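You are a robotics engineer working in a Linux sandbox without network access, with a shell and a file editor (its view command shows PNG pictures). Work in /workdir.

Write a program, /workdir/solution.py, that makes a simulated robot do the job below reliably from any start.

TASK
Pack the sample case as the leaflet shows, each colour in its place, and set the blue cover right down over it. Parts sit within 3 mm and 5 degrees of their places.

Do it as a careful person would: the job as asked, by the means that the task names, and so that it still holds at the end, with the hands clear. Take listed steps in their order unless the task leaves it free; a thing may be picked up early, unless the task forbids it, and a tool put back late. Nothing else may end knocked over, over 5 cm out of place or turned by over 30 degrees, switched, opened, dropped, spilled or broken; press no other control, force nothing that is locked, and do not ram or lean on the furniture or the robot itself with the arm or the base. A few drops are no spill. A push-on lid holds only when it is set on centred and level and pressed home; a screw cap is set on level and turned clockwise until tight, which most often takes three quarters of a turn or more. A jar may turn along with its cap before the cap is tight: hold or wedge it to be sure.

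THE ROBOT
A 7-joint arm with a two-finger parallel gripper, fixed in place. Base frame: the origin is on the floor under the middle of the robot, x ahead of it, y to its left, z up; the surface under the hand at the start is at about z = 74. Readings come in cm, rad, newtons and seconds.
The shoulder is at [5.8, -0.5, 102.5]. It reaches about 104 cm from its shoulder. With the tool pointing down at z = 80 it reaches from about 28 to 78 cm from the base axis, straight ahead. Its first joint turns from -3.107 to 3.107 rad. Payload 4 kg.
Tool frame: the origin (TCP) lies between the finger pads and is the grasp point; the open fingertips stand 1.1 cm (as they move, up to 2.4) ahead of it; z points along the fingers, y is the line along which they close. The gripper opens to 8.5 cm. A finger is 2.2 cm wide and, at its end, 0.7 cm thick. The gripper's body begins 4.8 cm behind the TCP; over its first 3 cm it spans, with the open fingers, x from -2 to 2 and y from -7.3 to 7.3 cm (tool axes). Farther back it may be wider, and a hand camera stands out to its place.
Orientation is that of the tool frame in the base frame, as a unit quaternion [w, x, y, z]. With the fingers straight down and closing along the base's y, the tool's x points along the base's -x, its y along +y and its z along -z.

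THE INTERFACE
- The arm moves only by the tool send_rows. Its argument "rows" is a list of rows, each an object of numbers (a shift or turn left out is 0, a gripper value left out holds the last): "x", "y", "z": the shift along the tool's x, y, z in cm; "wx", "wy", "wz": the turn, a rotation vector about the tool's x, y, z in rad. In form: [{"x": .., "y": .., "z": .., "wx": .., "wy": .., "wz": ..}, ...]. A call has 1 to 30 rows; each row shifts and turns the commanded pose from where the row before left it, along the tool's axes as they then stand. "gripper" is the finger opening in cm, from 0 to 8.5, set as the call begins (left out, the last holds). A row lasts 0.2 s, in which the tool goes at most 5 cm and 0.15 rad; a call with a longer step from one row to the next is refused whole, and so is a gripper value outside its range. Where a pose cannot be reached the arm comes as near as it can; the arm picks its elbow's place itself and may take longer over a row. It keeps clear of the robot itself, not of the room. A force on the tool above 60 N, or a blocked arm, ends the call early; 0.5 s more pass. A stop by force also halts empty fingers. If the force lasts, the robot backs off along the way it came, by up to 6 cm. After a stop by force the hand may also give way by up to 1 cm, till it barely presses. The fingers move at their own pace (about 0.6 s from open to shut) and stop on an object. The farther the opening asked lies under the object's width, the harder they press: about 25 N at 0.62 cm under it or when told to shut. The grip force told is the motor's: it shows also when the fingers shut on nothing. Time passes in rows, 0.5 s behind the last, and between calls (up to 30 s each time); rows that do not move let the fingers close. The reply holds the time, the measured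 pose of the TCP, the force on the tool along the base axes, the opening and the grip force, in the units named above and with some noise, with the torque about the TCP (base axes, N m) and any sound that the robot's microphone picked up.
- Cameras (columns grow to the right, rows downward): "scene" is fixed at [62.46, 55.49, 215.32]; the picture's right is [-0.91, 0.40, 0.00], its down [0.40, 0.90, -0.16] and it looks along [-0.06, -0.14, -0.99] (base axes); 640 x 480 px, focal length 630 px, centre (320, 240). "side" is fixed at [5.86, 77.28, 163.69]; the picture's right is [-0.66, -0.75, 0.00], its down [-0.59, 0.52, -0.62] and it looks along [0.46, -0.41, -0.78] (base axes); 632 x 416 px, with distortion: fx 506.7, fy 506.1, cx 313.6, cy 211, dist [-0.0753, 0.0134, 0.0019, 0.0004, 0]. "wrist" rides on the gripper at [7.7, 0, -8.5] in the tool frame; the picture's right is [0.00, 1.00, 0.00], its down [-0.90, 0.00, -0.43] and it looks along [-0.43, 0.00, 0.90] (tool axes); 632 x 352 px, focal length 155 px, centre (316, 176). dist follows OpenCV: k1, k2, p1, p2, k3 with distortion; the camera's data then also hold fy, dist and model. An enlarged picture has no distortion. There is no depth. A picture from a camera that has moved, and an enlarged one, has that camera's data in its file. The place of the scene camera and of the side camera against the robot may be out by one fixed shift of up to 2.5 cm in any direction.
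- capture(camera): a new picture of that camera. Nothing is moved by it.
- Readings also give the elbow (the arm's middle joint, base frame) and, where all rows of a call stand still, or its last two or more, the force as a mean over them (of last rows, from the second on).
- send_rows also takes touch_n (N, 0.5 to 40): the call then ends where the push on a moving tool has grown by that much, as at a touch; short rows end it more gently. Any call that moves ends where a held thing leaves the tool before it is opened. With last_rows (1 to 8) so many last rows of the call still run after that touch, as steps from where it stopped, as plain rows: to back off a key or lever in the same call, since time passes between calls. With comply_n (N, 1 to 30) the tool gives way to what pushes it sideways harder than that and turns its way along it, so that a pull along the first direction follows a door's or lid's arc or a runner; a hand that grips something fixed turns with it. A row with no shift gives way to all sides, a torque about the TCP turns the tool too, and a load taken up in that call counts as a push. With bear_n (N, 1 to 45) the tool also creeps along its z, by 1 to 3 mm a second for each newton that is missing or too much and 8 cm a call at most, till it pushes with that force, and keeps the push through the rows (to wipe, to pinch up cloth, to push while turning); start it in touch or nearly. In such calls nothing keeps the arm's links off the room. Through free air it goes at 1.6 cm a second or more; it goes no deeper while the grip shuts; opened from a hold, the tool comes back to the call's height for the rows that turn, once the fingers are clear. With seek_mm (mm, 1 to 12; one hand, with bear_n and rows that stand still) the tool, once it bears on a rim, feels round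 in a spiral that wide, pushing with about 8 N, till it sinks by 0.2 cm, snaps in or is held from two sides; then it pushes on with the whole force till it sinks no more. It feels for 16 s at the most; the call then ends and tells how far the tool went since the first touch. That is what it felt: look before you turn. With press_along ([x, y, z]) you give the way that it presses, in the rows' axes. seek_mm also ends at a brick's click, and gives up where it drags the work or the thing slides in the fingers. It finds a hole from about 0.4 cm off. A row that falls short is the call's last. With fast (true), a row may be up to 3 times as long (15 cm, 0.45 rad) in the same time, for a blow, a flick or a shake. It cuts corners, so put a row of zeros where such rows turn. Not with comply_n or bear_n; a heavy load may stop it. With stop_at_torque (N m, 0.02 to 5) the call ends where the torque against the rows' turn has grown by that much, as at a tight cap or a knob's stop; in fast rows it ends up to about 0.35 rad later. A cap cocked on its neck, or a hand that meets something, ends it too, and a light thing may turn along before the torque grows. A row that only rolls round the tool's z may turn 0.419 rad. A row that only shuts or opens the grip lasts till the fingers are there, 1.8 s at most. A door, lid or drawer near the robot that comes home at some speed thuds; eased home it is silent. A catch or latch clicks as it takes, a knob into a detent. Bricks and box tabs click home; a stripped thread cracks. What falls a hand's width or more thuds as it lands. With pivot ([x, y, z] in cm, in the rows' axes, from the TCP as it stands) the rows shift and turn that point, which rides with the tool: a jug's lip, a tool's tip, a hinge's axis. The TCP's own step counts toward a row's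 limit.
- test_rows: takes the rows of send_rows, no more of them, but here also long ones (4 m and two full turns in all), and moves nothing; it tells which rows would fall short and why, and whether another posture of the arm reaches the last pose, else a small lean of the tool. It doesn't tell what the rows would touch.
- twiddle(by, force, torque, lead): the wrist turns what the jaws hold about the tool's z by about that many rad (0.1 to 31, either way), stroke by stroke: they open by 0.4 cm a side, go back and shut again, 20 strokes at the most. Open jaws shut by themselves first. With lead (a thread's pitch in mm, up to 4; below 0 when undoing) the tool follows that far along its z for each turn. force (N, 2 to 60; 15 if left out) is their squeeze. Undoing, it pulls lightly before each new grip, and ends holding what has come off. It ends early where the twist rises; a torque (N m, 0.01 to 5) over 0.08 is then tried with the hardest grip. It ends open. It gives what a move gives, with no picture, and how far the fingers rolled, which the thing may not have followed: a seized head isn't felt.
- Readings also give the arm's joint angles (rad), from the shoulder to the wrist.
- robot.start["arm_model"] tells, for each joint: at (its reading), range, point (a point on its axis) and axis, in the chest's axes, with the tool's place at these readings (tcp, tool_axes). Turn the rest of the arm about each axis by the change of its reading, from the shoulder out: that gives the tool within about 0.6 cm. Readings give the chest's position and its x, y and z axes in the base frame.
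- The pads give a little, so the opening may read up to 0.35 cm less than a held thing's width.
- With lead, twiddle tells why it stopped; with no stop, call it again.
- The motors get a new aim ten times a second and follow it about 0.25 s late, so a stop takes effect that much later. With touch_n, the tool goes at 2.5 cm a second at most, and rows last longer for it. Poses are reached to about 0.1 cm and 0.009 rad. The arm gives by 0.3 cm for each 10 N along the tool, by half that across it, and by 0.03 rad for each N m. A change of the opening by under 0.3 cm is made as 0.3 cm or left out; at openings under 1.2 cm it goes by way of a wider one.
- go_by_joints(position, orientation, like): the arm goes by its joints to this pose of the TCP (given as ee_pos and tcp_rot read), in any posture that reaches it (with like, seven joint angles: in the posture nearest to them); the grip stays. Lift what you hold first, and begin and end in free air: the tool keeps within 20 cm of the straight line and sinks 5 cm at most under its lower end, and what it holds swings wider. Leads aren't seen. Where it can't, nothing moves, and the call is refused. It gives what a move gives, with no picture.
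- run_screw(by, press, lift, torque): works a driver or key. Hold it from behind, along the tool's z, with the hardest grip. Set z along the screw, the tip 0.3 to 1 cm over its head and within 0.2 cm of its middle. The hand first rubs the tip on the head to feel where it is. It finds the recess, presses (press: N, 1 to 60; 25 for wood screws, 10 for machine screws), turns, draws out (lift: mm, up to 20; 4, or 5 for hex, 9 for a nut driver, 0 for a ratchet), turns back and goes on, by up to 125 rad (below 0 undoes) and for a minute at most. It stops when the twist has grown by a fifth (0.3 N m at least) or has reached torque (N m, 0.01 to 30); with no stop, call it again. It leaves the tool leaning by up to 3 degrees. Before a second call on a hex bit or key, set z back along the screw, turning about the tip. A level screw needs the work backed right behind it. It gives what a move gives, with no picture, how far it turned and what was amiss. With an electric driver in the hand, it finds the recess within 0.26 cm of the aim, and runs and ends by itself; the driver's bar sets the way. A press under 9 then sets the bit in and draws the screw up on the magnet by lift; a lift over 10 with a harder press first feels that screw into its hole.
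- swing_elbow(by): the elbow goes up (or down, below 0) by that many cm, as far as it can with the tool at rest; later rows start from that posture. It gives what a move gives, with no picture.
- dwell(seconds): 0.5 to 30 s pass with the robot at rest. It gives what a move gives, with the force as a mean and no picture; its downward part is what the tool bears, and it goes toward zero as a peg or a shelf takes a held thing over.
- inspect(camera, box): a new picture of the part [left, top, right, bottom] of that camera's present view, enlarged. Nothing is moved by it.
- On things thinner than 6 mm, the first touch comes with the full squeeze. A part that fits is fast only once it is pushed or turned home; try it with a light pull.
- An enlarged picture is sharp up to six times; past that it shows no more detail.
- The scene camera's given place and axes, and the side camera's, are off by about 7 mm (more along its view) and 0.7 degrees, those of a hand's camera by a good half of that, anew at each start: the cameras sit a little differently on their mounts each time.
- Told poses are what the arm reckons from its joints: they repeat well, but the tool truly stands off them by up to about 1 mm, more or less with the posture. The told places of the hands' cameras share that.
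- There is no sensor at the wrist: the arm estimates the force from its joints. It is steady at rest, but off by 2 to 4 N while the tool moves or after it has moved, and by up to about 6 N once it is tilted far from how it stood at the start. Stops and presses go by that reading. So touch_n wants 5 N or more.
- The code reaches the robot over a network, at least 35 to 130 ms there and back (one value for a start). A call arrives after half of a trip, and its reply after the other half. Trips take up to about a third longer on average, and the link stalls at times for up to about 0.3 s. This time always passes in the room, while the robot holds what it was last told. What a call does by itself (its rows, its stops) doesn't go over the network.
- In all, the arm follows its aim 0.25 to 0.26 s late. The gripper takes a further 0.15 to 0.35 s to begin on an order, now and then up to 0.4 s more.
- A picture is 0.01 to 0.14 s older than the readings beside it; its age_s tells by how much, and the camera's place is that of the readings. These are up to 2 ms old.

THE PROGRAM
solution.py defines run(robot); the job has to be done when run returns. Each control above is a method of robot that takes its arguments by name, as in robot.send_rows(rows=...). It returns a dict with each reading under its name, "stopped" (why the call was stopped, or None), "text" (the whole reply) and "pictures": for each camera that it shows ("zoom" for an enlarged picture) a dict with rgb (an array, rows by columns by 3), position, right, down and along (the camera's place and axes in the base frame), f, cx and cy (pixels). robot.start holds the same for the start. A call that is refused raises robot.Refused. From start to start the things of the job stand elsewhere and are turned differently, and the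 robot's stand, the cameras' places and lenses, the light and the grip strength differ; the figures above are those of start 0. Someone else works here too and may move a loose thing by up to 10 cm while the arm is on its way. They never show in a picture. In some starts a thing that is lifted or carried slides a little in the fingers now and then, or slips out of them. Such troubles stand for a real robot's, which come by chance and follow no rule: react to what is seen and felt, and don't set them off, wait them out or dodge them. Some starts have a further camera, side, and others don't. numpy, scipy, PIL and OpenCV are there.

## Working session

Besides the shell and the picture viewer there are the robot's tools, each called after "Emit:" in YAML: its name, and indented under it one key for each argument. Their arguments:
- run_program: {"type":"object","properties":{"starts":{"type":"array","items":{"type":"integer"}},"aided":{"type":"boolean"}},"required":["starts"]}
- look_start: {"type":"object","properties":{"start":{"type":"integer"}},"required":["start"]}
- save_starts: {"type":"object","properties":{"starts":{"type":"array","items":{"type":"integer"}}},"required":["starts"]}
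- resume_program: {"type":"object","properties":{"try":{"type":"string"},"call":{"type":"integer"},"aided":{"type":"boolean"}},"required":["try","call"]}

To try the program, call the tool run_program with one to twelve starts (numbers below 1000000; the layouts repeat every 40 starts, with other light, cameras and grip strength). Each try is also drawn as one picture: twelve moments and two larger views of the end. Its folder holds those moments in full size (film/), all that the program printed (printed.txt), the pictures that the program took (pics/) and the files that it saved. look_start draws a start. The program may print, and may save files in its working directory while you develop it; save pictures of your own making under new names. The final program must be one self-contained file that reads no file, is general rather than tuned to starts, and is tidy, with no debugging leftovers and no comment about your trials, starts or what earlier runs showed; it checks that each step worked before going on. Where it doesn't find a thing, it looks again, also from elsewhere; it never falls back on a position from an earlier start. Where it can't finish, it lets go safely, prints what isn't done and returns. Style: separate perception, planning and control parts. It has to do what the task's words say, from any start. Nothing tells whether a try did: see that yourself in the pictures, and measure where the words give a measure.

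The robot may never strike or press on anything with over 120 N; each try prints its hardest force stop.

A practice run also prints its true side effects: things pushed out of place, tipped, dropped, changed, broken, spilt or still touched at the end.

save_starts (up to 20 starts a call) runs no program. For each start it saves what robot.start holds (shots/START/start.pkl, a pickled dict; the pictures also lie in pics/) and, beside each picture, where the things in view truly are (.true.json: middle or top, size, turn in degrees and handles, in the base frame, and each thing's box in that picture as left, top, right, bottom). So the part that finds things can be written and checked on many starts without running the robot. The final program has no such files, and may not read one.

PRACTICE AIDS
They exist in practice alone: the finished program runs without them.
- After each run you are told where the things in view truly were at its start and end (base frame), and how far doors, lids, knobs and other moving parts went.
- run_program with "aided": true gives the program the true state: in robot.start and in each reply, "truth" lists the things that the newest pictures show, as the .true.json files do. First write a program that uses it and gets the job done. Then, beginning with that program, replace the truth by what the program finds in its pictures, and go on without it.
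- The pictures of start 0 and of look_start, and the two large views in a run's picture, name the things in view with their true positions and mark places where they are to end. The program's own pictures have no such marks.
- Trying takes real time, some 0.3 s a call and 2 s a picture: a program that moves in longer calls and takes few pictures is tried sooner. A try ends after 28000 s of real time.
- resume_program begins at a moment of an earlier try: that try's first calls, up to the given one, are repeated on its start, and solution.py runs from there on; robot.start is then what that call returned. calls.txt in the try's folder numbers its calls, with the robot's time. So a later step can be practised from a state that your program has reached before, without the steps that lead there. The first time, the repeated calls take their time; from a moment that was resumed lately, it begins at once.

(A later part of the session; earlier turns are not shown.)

```bash
cd /workdir && ls && ls dev src && wc -l src/*.py && cat dev/build.sh && cat src/a_base.py src/b_model.py
```

```text
dev
pics
runs
shots
solution.py
src
start0
dev:
build.sh
collect1.py
core0.py
drop.py
e1.py
e2.py
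e3.py
e4.py
ed.py
exp1.py
geo0.py
geo1.py
geo2.py
geo3.py
geo4.py
hist.py
kin_test.py
leaf.py
leaflets.pkl
lib.py
mock.py
mockall.sh
mont.py
moves.py
out
ov.py
ovz.py
p1.py
p2.py
p3.py
p4.py
p5.py
p6.py
p7.py
p8.py
rep.py
show_log.py
stat.py
stat2.py
sum.py
t1.py
t10.py
t11.py
t12.py
t13.py
t14.py
t15.py
t16.py
t17.py
t18.py
t19.py
t2.py
t20.py
t21.py
t3.py
t4.py
t5.py
t6.py
t7.py
t8.py
t9.py
tile.py
tilts.py
tilts2.py
trace.py
util.py
x1.py

src:
a_base.py
b_model.py
c_view.py
d_scene.py
e_plan.py
f_grasp.py
g_control.py
h_job.py
   262 src/a_base.py
   257 src/b_model.py
   240 src/c_view.py
   412 src/d_scene.py
   196 src/e_plan.py
   234 src/f_grasp.py
   140 src/g_control.py
   507 src/h_job.py
  2248 total
#!/bin/bash
# usage: build.sh [extra files...]
cd /workdir; cat src/*.py "$@" > solution.py; python3 -c "import ast;ast.parse(open('/workdir/solution.py').read())" && wc -l solution.py
"""Pack the sample case as its leaflet shows and set the cover down over it.

Lengths are in cm, angles in rad, poses are 4x4 matrices in the robot's base frame.
The frame of every thing lies in the middle of its underside, with z up.
"""
from dataclasses import dataclass, replace
from functools import cache
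from itertools import islice, permutations, product

import cv2
import numpy as np
from scipy.optimize import least_squares
from scipy.spatial import ConvexHull
from scipy.spatial.transform import Rotation

# =============================================================================
# The things of the job
# =============================================================================

NOMINAL_TABLE = 74.0
LOOKOUT = 34.0                                  # height over the table that clears the leaflet
SEATED = 0.2                                    # a thing this near the bottom of its seat is home

PLINTH = (25.3, 16.1, 1.2)
BLOCK = (24.4, 15.2, 1.4)
DECK = PLINTH[2] + BLOCK[2]                     # height of the case's upper face
HOLES = [(3.8 * i - 9.5, 4.7) for i in range(6)]
HOLE_RADIUS = 1.34
SLOTS = [(-8.0, 1.2 - 2.4 * i) for i in range(4)]
SLOT = (5.1, 0.69)
PEGS = [(0.2, -2.8), (7.8, -2.8)]
PEG = (0.8, 0.8, 2.4)

SIZES = {"bobbin": (2.6, 2.6, 5.2), "reel": (5.4, 5.4, 2.0), "card": (5.0, 0.7, 5.6),
         "cover": (25.18, 15.98, 6.98)}
LABELS = {"bobbin": (0.29, 0.37, 1.08), "reel": (0.42, 1.12, 2.29)}   # radii: bore, ring, label
# A flange's height, rounding and shade, and the radius of the winding between the two.
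FLANGES = {"bobbin": (0.52, 0.2, "wood", 1.23), "reel": (0.2, 0.05, "white", 2.5)}
WOOL_ROUNDING, FOOT_ROUNDING = 0.19, 0.08
CARD_FOOT = (4.9, 0.5, 1.8)
HANDLE = (7.0, 1.8, 2.2)

RACK = (17.5, 8.0, 1.55)
RACK_SLOTS = [4.5 * i - 6.75 for i in range(4)]
RACK_FLOOR = 0.55

SHEET = (42.0, 29.7)
SHEET_SLOPE = np.radians(60.0)
SHEET_FOOT = 0.8
# Outlines of the leaflet's drawings, anticlockwise, from the sheet's middle.
SHEET_DRAWINGS = [
    [(-10.77, 5.28), (-18.51, 6.36), (-19.66, 2.6), (-11.66, 1.3), (-10.61, 4.91)],
    [(-9.61, 1.71), (-1.58, 0.61), (-0.53, 4.26)], [(0.48, 1.96), (8.51, 0.86), (9.56, 4.53)],
    [(13.21, 3.39), (11.72, -0.11)], [(-11.65, -11.68), (-10.6, -8.34)],
    [(-0.54, -6.74), (-8.53, -5.57), (-9.63, -8.95), (-9.6, -10.63)],
    [(9.57, -5.96), (1.56, -4.81), (0.48, -8.11), (0.5, -10.14), (8.5, -11.3), (9.56, -7.9)],
    [(19.65, -5.79), (10.57, -5.79), (10.57, -11.5), (19.65, -11.5), (19.65, -5.79)]]
# Where the leaflet draws the part for each place, and the half size of the patch to be read.
SHEET_PARTS = {
    "bobbin": ([(-7.75, 6.37), (-6.55, 6.21), (-5.33, 6.02), (5.94, 6.11), (7.15, 5.95),
                (8.34, 5.76)], (0.25, 0.5)),
    "card": ([(15.35, 6.91), (14.9, 5.98), (14.4, 5.15), (14.1, 3.77)], (0.5, 0.15)),
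    "reel": ([(-15.31, -8.29), (-12.89, -8.62)], (0.65, 0.4))}

PALETTE = {"bobbin": ("red", "orange", "yellow", "green", "blue", "purple"),
           "card": ("teal", "brown", "pink", "cream"), "reel": ("red", "green")}
# Hue in degrees, saturation and value; then how far each may be off (the value as a logarithm).
SHADES = {
    "red": (3, 0.72, 0.55, 11, 0.27, 1.3), "orange": (21, 0.78, 0.7, 9, 0.18, 1.2),
    "yellow": (46, 0.78, 0.7, 10, 0.2, 1.2), "green": (122, 0.52, 0.42, 42, 0.3, 1.3),
    "blue": (226, 0.58, 0.42, 26, 0.42, 1.4), "purple": (282, 0.52, 0.45, 30, 0.3, 1.3),
    "teal": (184, 0.7, 0.42, 24, 0.38, 1.2), "pink": (338, 0.48, 0.6, 22, 0.25, 1.1),
    "brown": (17, 0.48, 0.25, 24, 0.26, 0.8), "cream": (42, 0.17, 0.7, 90, 0.16, 0.8),
    "wood": (34, 0.48, 0.75, 11, 0.2, 0.8), "dark": (20, 0.35, 0.15, 999, 9, 1.0),
    "white": (50, 0.04, 0.8, 999, 0.15, 0.6),
}


class Trouble(Exception):
    """A step could not be done as planned."""


# =============================================================================
# Geometry
# =============================================================================

UP = np.array([0.0, 0.0, 1.0])
FINGERS_DOWN = np.diag([-1.0, 1.0, -1.0])


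def unit(v):
    return v / np.maximum(np.linalg.norm(v, axis=-1, keepdims=True), 1e-9)


def wrap(angle, period=2 * np.pi):
    return (angle + period / 2) % period - period / 2


def pose(position=(0, 0, 0), axes=np.eye(3)):
    result = np.eye(4)
    result[:3, :3], result[:3, 3] = axes, position
    return result


def turn(rotation_vector):
    return cv2.Rodrigues(np.asarray(rotation_vector, float))[0]


def upright(position, yaw=0.0):
    return pose(position, turn(yaw * UP))


def inverse(frame):
    return np.linalg.inv(frame)


def place(frame, points):
    return np.asarray(points, float) @ frame[:3, :3].T + frame[:3, 3]


def raised(frame, by):
    return pose(frame[:3, 3] + by * UP, frame[:3, :3])


def nudged(frame, step):
    """The frame shifted and turned along its own axes by (x, y, z, wx, wy, wz)."""
    return frame @ pose(step[:3], turn(step[3:]))


def step_between(start, end):
    change = inverse(start) @ end
    return np.r_[change[:3, 3], Rotation.from_matrix(change[:3, :3]).as_rotvec()]


def yaw_of(frame):
    return np.arctan2(frame[1, 0], frame[0, 0])


def lean_of(frame):
    return np.arccos(np.clip(frame[2, 2], -1, 1))


def hand_axes(yaw, tilt, roll=0.0):
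    """Tool axes with the fingers leaning by tilt toward the heading yaw.

    The camera sits on the side opposite to yaw, so a negative tilt puts it on top.
    """
    return turn(yaw * UP) @ turn((0, -tilt, 0)) @ turn((roll, 0, 0)) @ FINGERS_DOWN


def hand_angles(frame):
    yaw, pitch, roll = Rotation.from_matrix(frame[:3, :3] @ FINGERS_DOWN).as_euler("ZYX")
    return yaw, -pitch, roll


@dataclass
class Solid:
    """A box, or a cylinder along z, about the origin of its frame."""
    frame: np.ndarray
    half: np.ndarray
    round: bool = False

    @classmethod
    def standing(cls, frame, size, at=(0, 0, 0), round=False):
        half = np.array(size) / 2
        return cls(frame @ pose(np.add(at, half * UP)), half, round)

    @classmethod
    def spanning(cls, x, y, z):
        low, high = np.sort(np.array([x, y, z], float)).T
        return cls(pose((low + high) / 2), (high - low) / 2)

    def moved(self, frame):
        return Solid(frame @ self.frame, self.half, self.round)

    def distance(self, points):
        local = np.abs((points - self.frame[:3, 3]) @ self.frame[:3, :3])
        if self.round:
            local = np.stack([np.hypot(local[..., 0], local[..., 1]), local[..., 2]], -1)
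        over = local - (self.half[1:] if self.round else self.half)
        return np.linalg.norm(np.maximum(over, 0), axis=-1) + np.minimum(over.max(-1), 0)

    def may_hide(self, eye, points):
        """A quick test: whether the solid comes near the cone from eye round the points."""
        if not len(points):
            return False
        sights, way = unit(points - eye), self.frame[:3, 3] - eye
        size = (np.linalg.norm(self.half) + 0.3) / np.linalg.norm(way)
        return size > 1 or (sights @ unit(way)).max() > np.sqrt(1 - size ** 2)

    def hides(self, eye, points, margin=0.0):
        """Which of the points lie behind this solid, grown by margin, as seen from eye."""
        back = inverse(self.frame)
        start, half = place(back, eye), self.half + margin
        way = place(back, points) - start
        way = np.where(np.abs(way) < 1e-9, 1e-9, way)
        ends = np.stack([(-half - start) / way, (half - start) / way])
        enter, leave = ends.min(0).max(-1), ends.max(0).min(-1)
        if self.round:
            a, b = (way[..., :2] ** 2).sum(-1), way[..., :2] @ start[:2]
            root = np.sqrt(np.maximum(b * b - a * (start[:2] @ start[:2] - half[0] ** 2), 0))
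            enter, leave = np.maximum(enter, (-b - root) / a), np.minimum(leave, (root - b) / a)
        return (enter < leave) & (enter < 1) & (leave > 0)

    def skin(self, spacing):
        """Points spread over the surface."""
        ticks = [np.linspace(-h, h, int(np.ceil(2 * h / spacing)) + 1) for h in self.half]
        grid = np.array(list(product(*ticks)))
        grid = grid[(np.abs(grid) > self.half - 1e-6).any(1)]
        if self.round:
            radius = np.maximum(np.hypot(grid[:, :1], grid[:, 1:2]), 1e-9)
            grid[:, :2] *= np.minimum(1, self.half[0] / radius)
        return place(self.frame, grid)


def skin_of(solids, spacing):
    return np.vstack([solid.skin(spacing) for solid in solids])


def corners_of(solids):
    return skin_of(solids, 100.0)


def clearance(points, obstacles):
    """The least distance between the points and any of the solids."""
    points = points.reshape(-1, 3)
    least = 10.0
    for solid in obstacles:
        near = np.abs(points - solid.frame[:3, 3]).max(1) < np.linalg.norm(solid.half) + least
        if near.any():
            least = min(least, solid.distance(points[near]).min())
    return least


def fingertip(opening):
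    """How far the fingertips stand ahead of the TCP; they swing forward as they close."""
    return 1.1 + 0.93 * (np.sqrt(5.715 ** 2 - (opening / 2 - 0.49) ** 2) - 4.305)


def finger_solids(opening):
    tip, gap = fingertip(opening), opening / 2
    shapes = [((-1.1, 1.1), (0, 0.7), (tip - 3.75, tip)),
              ((-0.75, 0.75), (0.7, 1.3), (tip - 3.75, tip - 0.25))]
    return [Solid.spanning(x, side * (gap + np.array(y)), z)
            for x, y, z in shapes for side in (-1, 1)]


def body_solids(opening):
    knuckle, gap = fingertip(opening) - 3.75, opening / 2
    links = [((-1.4, 1.4), (gap + 0.1, gap + 1.6), (knuckle - 1.2, knuckle)),
             ((-1.5, 1.5), (gap + 1.0, gap + 3.1), (knuckle - 2.5, knuckle - 0.5)),
             ((-2.0, 2.0), (0.4 * gap + 0.3, 5.0 + 0.55 * gap), (-10.0, knuckle - 1.7))]
    return ([Solid.spanning(x, side * np.array(y), z) for x, y, z in links for side in (-1, 1)]
            + [Solid.spanning((-2.0, 2.0), (-3.8, 3.8), (-9.0, -5.5)),
               Solid(pose((0, 0, -20.0)), np.array([4.0, 4.0, 11.5]), True),
               Solid.spanning((-5.4, -3.0), (-1.7, 1.7), (-13.0, -9.0))])


CAMERA_SOLIDS = [Solid.spanning((6.4, 10.0), (-1.6, 1.6), (-11.8, -8.2)),
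                 Solid.spanning((3.5, 7.8), (-4.6, 4.6), (-18.5, -14.0))]


# =============================================================================
# Perception: how the things look
# =============================================================================
# An edge is a row of numbers: a point, the edge's direction, the side that counts as outside,
# the radius it is rounded by, and the change of colour toward the outside (zero if unknown).

ANY = np.zeros(3)


def tone(shade):
    return np.sqrt(cv2.cvtColor(np.float32([[SHADES[shade][:3]]]), cv2.COLOR_HSV2RGB)[0, 0])


def change(inside, outside):
    return unit(tone(outside) - tone(inside))


def likeness(hsv, shade):
    """From 0 to 1: how well colours, given as hue, saturation and value, go by that name."""
    hue, saturation, value, *leeway = SHADES[shade]
    misses = (wrap(hsv[..., 0] - hue, 360), hsv[..., 1] - saturation,
              np.log((hsv[..., 2] + 0.01) / value))
    return 1 / (1 + sum(np.square(np.square(miss / limit)) for miss, limit in zip(misses, leeway)))


def edge_rows(points, along, side, rounding, contrast):
    columns = (points, along, side, [rounding], contrast)
    return np.hstack([np.broadcast_to(c, (len(points), np.shape(c)[-1])) for c in columns])


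def spokes(count):
    angles = (np.arange(count) + 0.5) * 2 * np.pi / count
    return np.stack([np.cos(angles), np.sin(angles), 0 * angles], 1)


def ring(centre, radius, count, contrast=ANY, side=(1, 0), rounding=0.0):
    out = spokes(count)
    return edge_rows(np.add(centre, radius * out), np.cross(UP, out),
                     unit(side[0] * out + side[1] * UP), rounding, contrast)


def stroke(start, end, side, spacing, contrast=ANY, rounding=0.0):
    way = np.subtract(end, start)
    count = max(3, round(np.linalg.norm(way) / spacing))
    points = start + np.outer(0.06 + 0.88 * (np.arange(count) + 0.5) / count, way)
    return edge_rows(points, unit(way), unit(np.array(side, float)), rounding, contrast)


def polygon(corners, spacing, contrast=ANY, closed=True):
    """Level edges through corners that run anticlockwise."""
    corners = np.array(corners, float)
    sides = list(zip(corners, np.roll(corners, -1, 0)))[:None if closed else -1]
    return np.vstack([stroke(a, b, np.cross(b - a, UP), spacing, contrast) for a, b in sides])


def rectangle(size, centre=(0, 0, 0)):
    signs = np.array([(-1, -1, 0), (1, -1, 0), (1, 1, 0), (-1, 1, 0)])
    return centre + signs * (size[0] / 2, size[1] / 2, 0)


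def box_edges(size, base, spacing, rounding=0.0, underside=True):
    core, middle, axes = np.array(size) / 2 - rounding, (base + size[2] / 2) * UP, np.eye(3)
    edges = []
    for k, first, second in product(range(3), (-1, 1), (-1, 1)):
        side = first * axes[k - 1] + second * axes[k - 2]
        if underside or side[2] >= 0:
            edges.append(stroke(middle + (side - axes[k]) * core, middle + (side + axes[k]) * core,
                                side, spacing, rounding=rounding))
    return np.vstack(edges)


def barrel_edges(radius, low, high, spacing):
    return np.vstack([stroke(low * UP, high * UP, side, spacing, rounding=radius)
                      for side in spokes(4)])


def lattice(xs, ys, zs):
    return np.array(list(product(xs, ys, zs)), float)


def patch(points, normals=UP):
    """Swatch points with the normals of the face they lie on; zero for points beside a thing."""
    return np.hstack([points, np.broadcast_to(normals, np.shape(points))])


def carried(frame, rows, vectors):
    """Rows that begin with a point and further vectors, moved by frame."""
    rows, width = rows.copy(), 3 + 3 * vectors
    rows[:, :width] = (rows[:, :width].reshape(-1, 3) @ frame[:3, :3].T).reshape(-1, width)
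    rows[:, :3] += frame[:3, 3]
    return rows


@dataclass
class Shape:
    """Edges, solids, and points that show a shade (sign 1) or cannot show it (sign -1)."""
    edges: np.ndarray
    solids: list
    swatches: list

    def moved(self, frame):
        return Shape(carried(frame, self.edges, 2), [solid.moved(frame) for solid in self.solids],
                     [(shade, sign, carried(frame, at, 1)) for shade, sign, at in self.swatches])

    def __add__(self, other):
        return Shape(np.vstack([self.edges, other.edges]), self.solids + other.solids,
                     self.swatches + other.swatches)


def spool_shape(kind, colour):
    """A bobbin or a reel: a wound barrel between two flanges that carry a round label."""
    size, (bore, hub, label) = SIZES[kind], LABELS[kind]
    radius, height = size[0] / 2, size[2]
    flange, rounding, ground, winding = FLANGES[kind]
    bulge = 2.6 * (radius - winding)
    edges = [barrel_edges(winding, flange, height - flange, 0.35)]
    swatch = [patch(radius * spokes(8) + z * height * UP, spokes(8)) for z in (0.35, 0.65)]
    for z, up in ((0.0, -1), (height, 1)):
        edges += [ring(z * UP, bore, 8, change("dark", ground)),
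                  ring(z * UP, label, 20, change(colour, ground)),
                  ring((z - up * rounding) * UP, radius - rounding, 24, ANY, (1, up), rounding),
                  ring((z - up * (flange - 0.01)) * UP, radius - 0.01, 24,
                       change(ground, colour), (1, -up), 0.01),
                  ring((z - up * (flange + bulge / 2)) * UP, winding - 0.87 * bulge, 32,
                       change(colour, ground), (1, up), bulge)]
        if hub > 2 * bore:
            edges.append(ring(z * UP, hub, 16, change(ground, colour)))
        swatch.append(patch((hub + label) / 2 * spokes(8) + z * UP, up * UP))
    around = patch(np.vstack([(radius + 0.6) * spokes(8) + z * UP for z in (0, height)]), ANY)
    return Shape(np.vstack(edges), [Solid.standing(np.eye(4), size, round=True)],
                 [(colour, 1, np.vstack(swatch)), (colour, -1, around)])


def card_shape(colour):
    width, thickness, height = SIZES["card"]
    foot = CARD_FOOT[2]
    wool = (width, thickness, height - foot)
    onto_foot = change(colour, "wood") if colour else ANY
    edges = [box_edges(wool, foot, 0.3, WOOL_ROUNDING), box_edges(CARD_FOOT, 0.0, 0.4, FOOT_ROUNDING)]
    edges[0][edges[0][:, 8] < 0, 10:] = onto_foot
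    edges[1] = edges[1][edges[1][:, 2] < foot - 0.01]
    hem = polygon(rectangle((width - 0.1, thickness - 0.1), (foot + 0.04) * UP), 0.3, onto_foot)
    hem[:, 6:9] = -UP
    swatch = [patch(lattice((-1.8, -0.6, 0.6, 1.8), [0], [height]))]
    for side, heights in product((-1, 1), [(height - 2.8, height - 0.8)]):
        swatch += [patch(lattice((-1.7, 0, 1.7), [side * thickness / 2], heights), (0, side, 0)),
                   patch(lattice([side * width / 2], [0], heights), (side, 0, 0))]
    swatches = [(colour, 1, np.vstack(swatch))] if colour else []
    if colour == "cream":       # as pale as the table, so it is told by its foot
        faces = [patch(lattice((-1.8, -0.6, 0.6, 1.8), [side * CARD_FOOT[1] / 2], [0.9]),
                       (0, side, 0)) for side in (-1, 1)]
        around = np.vstack([lattice((-3.2, 3.2), [0], (0.5, 0.9)), lattice((-1.5, 1.5), [0], [-0.8])])
        swatches += [("wood", 1, np.vstack(faces)), ("wood", -1, patch(around, ANY))]
    return Shape(np.vstack([*edges, hem]), [Solid.standing(np.eye(4), wool, foot * UP),
                                            Solid.standing(np.eye(4), CARD_FOOT)], swatches)


def surround(size, height):
    x, y = size[0] / 2, size[1] / 2
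    return patch(np.vstack([lattice((-x - 1.2, x + 1.2), (-0.6 * y, 0.6 * y), [height]),
                            lattice((-0.7 * x, 0, 0.7 * x), (-y - 1.2, y + 1.2), [height])]), ANY)


def case_shape():
    into_light = change("dark", "wood")
    edges = [ring((x, y, DECK), HOLE_RADIUS, 20, into_light) for x, y in HOLES]
    edges += [polygon(rectangle(SLOT, (x, y, DECK)), 0.7, into_light) for x, y in SLOTS]
    edges += [polygon(rectangle(BLOCK, DECK * UP), 0.8), box_edges(PLINTH, 0.0, 2.0)]
    solids = [Solid.standing(np.eye(4), PLINTH), Solid.standing(np.eye(4), BLOCK, PLINTH[2] * UP)]
    solids += [Solid.standing(np.eye(4), PEG, (x, y, DECK), True) for x, y in PEGS]
    return Shape(np.vstack(edges), solids,
                 [("wood", 1, patch(lattice((-11.4, -4, 4, 11.4), (-6.8, -2, 2.4, 6.8), [DECK]))),
                  ("dark", 1, patch([(x, y, DECK) for x, y in HOLES])),
                  ("wood", -1, surround(PLINTH, DECK))])


def rack_shape():
    card_top = RACK_FLOOR + SIZES["card"][2]
    return Shape(box_edges(RACK, 0.0, 0.6), [Solid.standing(np.eye(4), RACK)],
                 [("wood", 1, patch(lattice((-8, -4.5, -2, 2, 4.5, 8), (-3.3, 3.3), [RACK[2]]))),
                  ("wood", -1, patch(lattice(RACK_SLOTS, (-1.5, 1.5), [card_top]))),
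                  ("wood", -1, surround(RACK, RACK[2]))])


def cover_shape():
    size = SIZES["cover"]
    top = size[2]
    return Shape(np.vstack([box_edges(size, 0.0, 0.6), box_edges(HANDLE, top, 0.6, 0.27, False)]),
                 [Solid.standing(np.eye(4), size), Solid.standing(np.eye(4), HANDLE, top * UP)],
                 [("blue", 1, patch(lattice((-11.3, -6, 6, 11.3), (-6.8, -3, 3, 6.8), [top]))),
                  ("blue", -1, patch(lattice((-2.4, 0, 2.4), [0], [top + HANDLE[2]]))),
                  ("blue", -1, surround(size, top))])


SHEET_ON_EASEL = pose(SHEET_FOOT * UP, turn((SHEET_SLOPE, 0, 0))) @ pose((0, SHEET[1] / 2, 0))


def leaflet_shape():
    """The sheet on its easel. Its frame lies on the table, under the sheet's lower edge."""
    edges = [polygon([(x, y, 0) for x, y in corners], 0.6, change("dark", "white"), False)
             for corners in SHEET_DRAWINGS]
    sheet = Shape(np.vstack([*edges, polygon(rectangle(SHEET), 4.0)]),
                  [Solid.standing(np.eye(4), (*SHEET, 1.0), -UP)],
                  [("blue", 1, patch(lattice((-7.5, -2.5, 2.5, 7.5, 12, 18), (-7, -9.6), [0]))),
                   ("white", 1, patch(lattice((-6, 2, 8, 12, 18), (-3.7, -13.2), [0])))])
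    return sheet.moved(SHEET_ON_EASEL)


@cache
def shape_of(kind, colour=""):
    if kind in LABELS:
        return spool_shape(kind, colour)
    if kind == "card":
        return card_shape(colour)
    return {"case": case_shape, "rack": rack_shape, "cover": cover_shape,
            "leaflet": leaflet_shape}[kind]()


@dataclass(eq=False)
class Thing:
    kind: str
    colour: str = ""
    frame: np.ndarray = None            # where it was last known to be
    lost: bool = True
    seat: int = None                    # which place of its kind it has in the case
    packed: bool = False

    def __str__(self):
        return f"{self.colour} {self.kind}".strip()

    @property
    def shape(self):
        return shape_of(self.kind, self.colour)

    @property
    def shade(self):
        return self.shape.swatches[0][0]

    @property
    def middle(self):
        return SIZES[self.kind][2] / 2 * UP

    @property
    def grain(self):
        """The step in which it is searched for."""
        return 0.25 if self.colour else 0.6

    def solids(self):
        return [] if self.frame is None else [s.moved(self.frame) for s in self.shape.solids]

    def seat_in_case(self):
        if self.kind == "cover":
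            return pose((0, 0, PLINTH[2]))
        spots = {"bobbin": HOLES, "card": SLOTS, "reel": PEGS}[self.kind]
        return pose((*spots[self.seat], DECK if self.kind == "reel" else PLINTH[2]))
```

```bash
cd /workdir && cat src/c_view.py
```

```text
# =============================================================================
# Perception: searching and fitting shapes in pictures
# =============================================================================

MOUNT = pose((7.686, 0.0, -8.5), turn((0, -0.44506, 0)) @ turn((0, 0, np.pi / 2)))


class View:
    """A picture with the place of its camera and the parts of the hand that are in its way."""

    def __init__(self, picture, mount_error=np.zeros(6), opening=None):
        left, _, right = np.linalg.svd([picture["right"], picture["down"], picture["along"]])
        self.told = pose(picture["position"], (left @ right).T)
        self.focal = float(picture["f"])
        self.centre = np.array([picture["cx"], picture["cy"]], float)
        colours = cv2.GaussianBlur(np.asarray(picture["rgb"], np.float32) / 255, (0, 0), 0.8)
        self.tones, self.hsv = np.sqrt(colours), cv2.cvtColor(colours, cv2.COLOR_RGB2HSV)
        self.colours, self.size = colours, np.array(colours.shape[1::-1])
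        self.hand = self.told @ inverse(MOUNT)
        shapes = [] if opening is None else finger_solids(opening) + body_solids(opening)[:6]
        self.screens = [shape.moved(self.hand) for shape in shapes]
        self._layers = {}
        self.correct(mount_error)

    def correct(self, mount_error):
        self.frame = nudged(self.told, mount_error)
        self.eye = self.frame[:3, 3]

    def project(self, points):
        local = (points - self.eye) @ self.frame[:3, :3]
        return self.centre + self.focal * local[..., :2] / np.maximum(local[..., 2:], 1e-2)

    def pixels_per_cm(self, point):
        return self.focal / max((point - self.eye) @ self.frame[:3, 2], 1.0)

    @staticmethod
    def sample(image, pixels):
        """The image's values at an array of pixel places with two leading axes; 0 outside."""
        where = np.clip(pixels - 0.5, -1e4, 1e4).astype(np.float32)
        return np.concatenate([cv2.remap(image, where[first:first + 30000], None, cv2.INTER_LINEAR)
                               for first in range(0, len(where), 30000)])

    def colour_at(self, points):
        """The middling hue, saturation and value of the points."""
        colour = np.median(self.sample(self.colours, self.project(points)[None]), 1, keepdims=True)
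        return cv2.cvtColor(colour, cv2.COLOR_RGB2HSV)[0, 0]

    def likeness(self, shade):
        if shade not in self._layers:
            self._layers[shade] = likeness(self.hsv, shade).astype(np.float32)
        return self._layers[shade]

    def slopes(self, blur):
        """The steps in tone along the columns and along the rows, at a blur in pixels."""
        blur = 2 ** (round(2 * np.log2(max(blur, 0.7))) / 2)
        if blur not in self._layers:
            soft = cv2.GaussianBlur(self.tones, (0, 0), blur) * np.float32(np.hypot(blur, 1) / 3.2)
            self._layers[blur] = [cv2.Sobel(soft, -1, 1, 0), cv2.Sobel(soft, -1, 0, 1)]
        return self._layers[blur]

    def frames(self, points, border=3):
        pixels = self.project(points)
        return ((pixels > border) & (pixels < self.size - border)).all(-1)

    def unhidden(self, points, solids, margin=0.12):
        seen = np.ones(len(points), bool)
        for solid in solids:
            if solid.may_hide(self.eye, points):
                seen &= ~solid.hides(self.eye, points, margin)
        return seen

    def shown(self, swatch, shape, others):
        """The points of a swatch that tell something: in sight on the shape, or well beside it."""
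        points, normals = swatch[:, :3], swatch[:, 3:]
        facing = (unit(self.eye - points) * normals).sum(1) > 0.3
        beyond = self.eye + 3 * (points - self.eye)
        telling = np.where(normals.any(1), facing & self.unhidden(points, shape.solids, -0.05),
                           self.unhidden(beyond, shape.solids, 0.2))
        return points[telling & self.unhidden(points, others)]

    def outline(self, shape, others=()):
        """The edges of a placed shape that face the camera: points, their normals in the
        picture, the changes of colour across them, and which of them nothing else hides."""
        points, along, side, rounding, contrast = np.split(shape.edges, [3, 6, 9, 10], axis=1)
        sight = points - self.eye
        across = np.cross(along, sight)
        span = np.linalg.norm(across, axis=1, keepdims=True)
        across = unit(across) * np.sign((across * side).sum(1, keepdims=True))
        normals = unit((across @ self.frame[:3, :3])[:, :2])
        squarely = (across * side).sum(1)
        graze = np.clip(rounding / np.maximum(span, 1e-6), 0, 0.9)
        points = points + rounding * (np.sqrt(1 - graze ** 2) * across
                                      - graze * unit(sight - (sight * along).sum(1)[:, None] * along))
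        keep = np.where(rounding[:, 0] > 0, squarely > 0.707, (squarely > 0.2) | ~contrast.any(1))
        keep &= span[:, 0] > 0.15 * np.linalg.norm(sight, axis=1)
        keep &= self.unhidden(points + np.minimum(0.45 * rounding, 0.15) * across,
                              shape.solids, -0.04)
        return points[keep], normals[keep], contrast[keep], self.unhidden(points[keep], others)


def strength(steps, contrast):
    """How much steps in tone look like an edge with the expected change of colour."""
    known = contrast.any(-1)
    return np.where(known, (steps * contrast).sum(-1), np.linalg.norm(steps, axis=-1))


def colour_match(view, shape, shifts, others=()):
    """For each shift of a placed shape, how well its swatches agree with the picture."""
    sums = {1: [0.0, 0], -1: [0.0, 0]}
    for shade, sign, swatch in shape.swatches:
        points = view.shown(swatch, shape, others)
        if len(shifts) == 1:
            points = points[view.frames(points + shifts)]
        if len(points):
            values = view.sample(view.likeness(shade), view.project(shifts[:, None] + points))
            sums[sign][0] += values.mean(1)
            sums[sign][1] += 1
    good, bad = (total / max(count, 1) for total, count in sums.values())
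    return good * (1 - 0.6 * bad) + np.zeros(len(shifts))


def edge_match(view, shape, shifts, blur, others=()):
    """For each shift of a placed shape, how much of its outline the picture shows."""
    points, normals, contrast, seen = view.outline(shape, others)
    pick = np.flatnonzero(seen)[::max(1, seen.sum() // 120)]
    if len(pick) < 8:
        return np.zeros(len(shifts))
    pixels = view.project(shifts[:, None] + points[pick])
    columns, rows = (view.sample(slope, pixels) for slope in
                     view.slopes(blur * view.pixels_per_cm(points[pick].mean(0))))
    x, y = normals[pick].T[:, :, None].astype(np.float32)
    across = np.maximum(strength(x * columns + y * rows, contrast[pick].astype(np.float32)), 0)
    along = np.linalg.norm(y * columns - x * rows, axis=-1)
    return (np.maximum(across - 0.7 * along, 0) / (across + 0.12)).mean(1)


def hunt(view, shape, frames, shifts, step, others=(), count=1, apart=0.8):
    """The likeliest poses among all shifts of all frames, best first and well apart."""
    middle = shifts.mean(0)
    shifts = shifts - middle
    rated = []
    for frame in frames:
        frame = pose(middle) @ frame
        placed = shape.moved(frame)
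        colour = colour_match(view, placed, shifts, others)
        keep = np.argsort(-colour)[:250]
        rated.append((frame, placed, keep, colour[keep]))
    bar = max(0.12, 0.6 * max(colour[0] for *_, colour in rated))
    found, each = [], 8 if len(frames) < 200 else 1
    for frame, placed, keep, colour in rated:
        keep, colour = keep[colour > bar], colour[colour > bar]
        if len(keep):
            score = np.sqrt(colour) * edge_match(view, placed, shifts[keep], 0.7 * step, others)
            found += [(score[k], pose(shifts[keep[k]]) @ frame) for k in np.argsort(-score)[:each]]
    best = []
    for score, frame in sorted(found, key=lambda entry: -entry[0]):
        if len(best) < count and all(np.abs(frame - other).max() > apart for _, other in best):
            best.append((score, frame))
    return best


def find_edges(view, points, normals, contrast, reach):
    """How far along its normal each point's edge lies in the picture, and if one was found."""
    ticks = np.arange(-np.ceil(reach) - 1.5, np.ceil(reach) + 1.6, 0.5)
    across = view.project(points)[:, None] + ticks[:, None] * normals[:, None]
    sideways = normals[:, None, ::-1] * (1, -1)
    profile = sum(view.sample(view.tones, across + k * sideways) for k in (-2, -0.7, 0.7, 2)) / 4
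    steps = strength(profile[:, 4:] - profile[:, :-4], contrast[:, None])
    before, peak, after, ticks = steps[:, :-2], steps[:, 1:-1], steps[:, 2:], ticks[3:-3]
    merit = np.where((peak >= before) & (peak > after) & (peak > 0.02),
                     peak / (np.abs(peak) + 0.1) * np.exp(-0.7 * (ticks / reach) ** 2), 0)
    best = np.arange(len(points)), merit.argmax(1)
    bend = np.minimum(before[best] - 2 * peak[best] + after[best], -1e-6)
    fine = np.clip(0.25 * (before[best] - after[best]) / bend, -0.3, 0.3)
    return ticks[best[1]] + fine, merit[best] > 0


@dataclass
class Fit:
    frame: np.ndarray
    support: float      # share of the edges in view that were found where they belong
    in_view: float      # share of the edges that are in view
    colour: float       # agreement of the colours
    edges: int = 0      # how many points of the edges are in view
    doubt: np.ndarray = None    # covariance of the pose, along the anchor's axes

    @property
    def merit(self):
        return self.support * np.sqrt(self.colour) * min(1.0, 0.4 + self.in_view)

    @property
    def evidence(self):
        """The edge points that were found, less half of those that were missed."""
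        return self.edges * (1.5 * self.support - 0.5)


def fit(views, shape, frame, spread, others=(), reach=0.4, anchor=None):
    """Move a shape from frame until its edges lie on those in the pictures.

    spread tells how far it may move along and about the axes of anchor (its own if None).
    """
    anchor = frame if anchor is None else anchor
    spread, home, moves = np.array(spread, float), inverse(anchor) @ frame, np.zeros(6)
    for part in (1.0, 0.7, 0.45, 0.3, 0.2, 0.2):
        current = nudged(anchor, moves * spread)
        placed = shape.moved(current @ home)
        blocks, edge_count, seen_count = [], 0, 0
        for view in views:
            points, normals, contrast, seen = view.outline(placed, [*others, *view.screens])
            seen &= view.frames(points)
            edge_count, seen_count = edge_count + len(points), seen_count + seen.sum()
            if seen.sum() < 6:
                continue
            points, normals, contrast = points[seen], normals[seen], contrast[seen]
            scale = view.pixels_per_cm(points.mean(0))
            pixels = max(2.0, part * reach * scale)
            offsets, found = find_edges(view, points, normals, contrast, pixels)
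            local, here = place(inverse(current), points), view.project(points)
            rates = [((view.project(place(nudged(current, 1e-3 * step), local)) - here)
                      * normals).sum(1) * 1e3 for step in np.diag(spread)]
            noise = np.full(len(points), max(0.5, 0.25 * pixels))
            limit = np.full(len(points), max(1.3, 0.06 * scale))
            blocks.append(np.column_stack([*rates, offsets, noise, limit])[found])
        if not blocks or sum(map(len, blocks)) < 6:
            return Fit(frame, 0.0, 0.0, 0.0)
        table = np.vstack(blocks)
        rates, (offsets, noise, limit), step = table[:, :6], table[:, 6:].T, np.zeros(6)
        for _ in range(6):
            weights = 0.25 / (noise ** 2 + (offsets - rates @ step) ** 2)
            doubt = np.linalg.inv(rates.T * weights @ rates + np.eye(6))
            step = doubt @ (rates.T * weights @ offsets - moves)
        moves += step
    frame = nudged(anchor, moves * spread) @ home
    placed = shape.moved(frame)
    colour = max(colour_match(view, placed, np.zeros((1, 3)), [*others, *view.screens])[0]
                 for view in views)
    return Fit(frame, (np.abs(offsets - rates @ step) < limit).sum() / seen_count,
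               seen_count / edge_count, colour, seen_count, doubt * np.outer(spread, spread))
```

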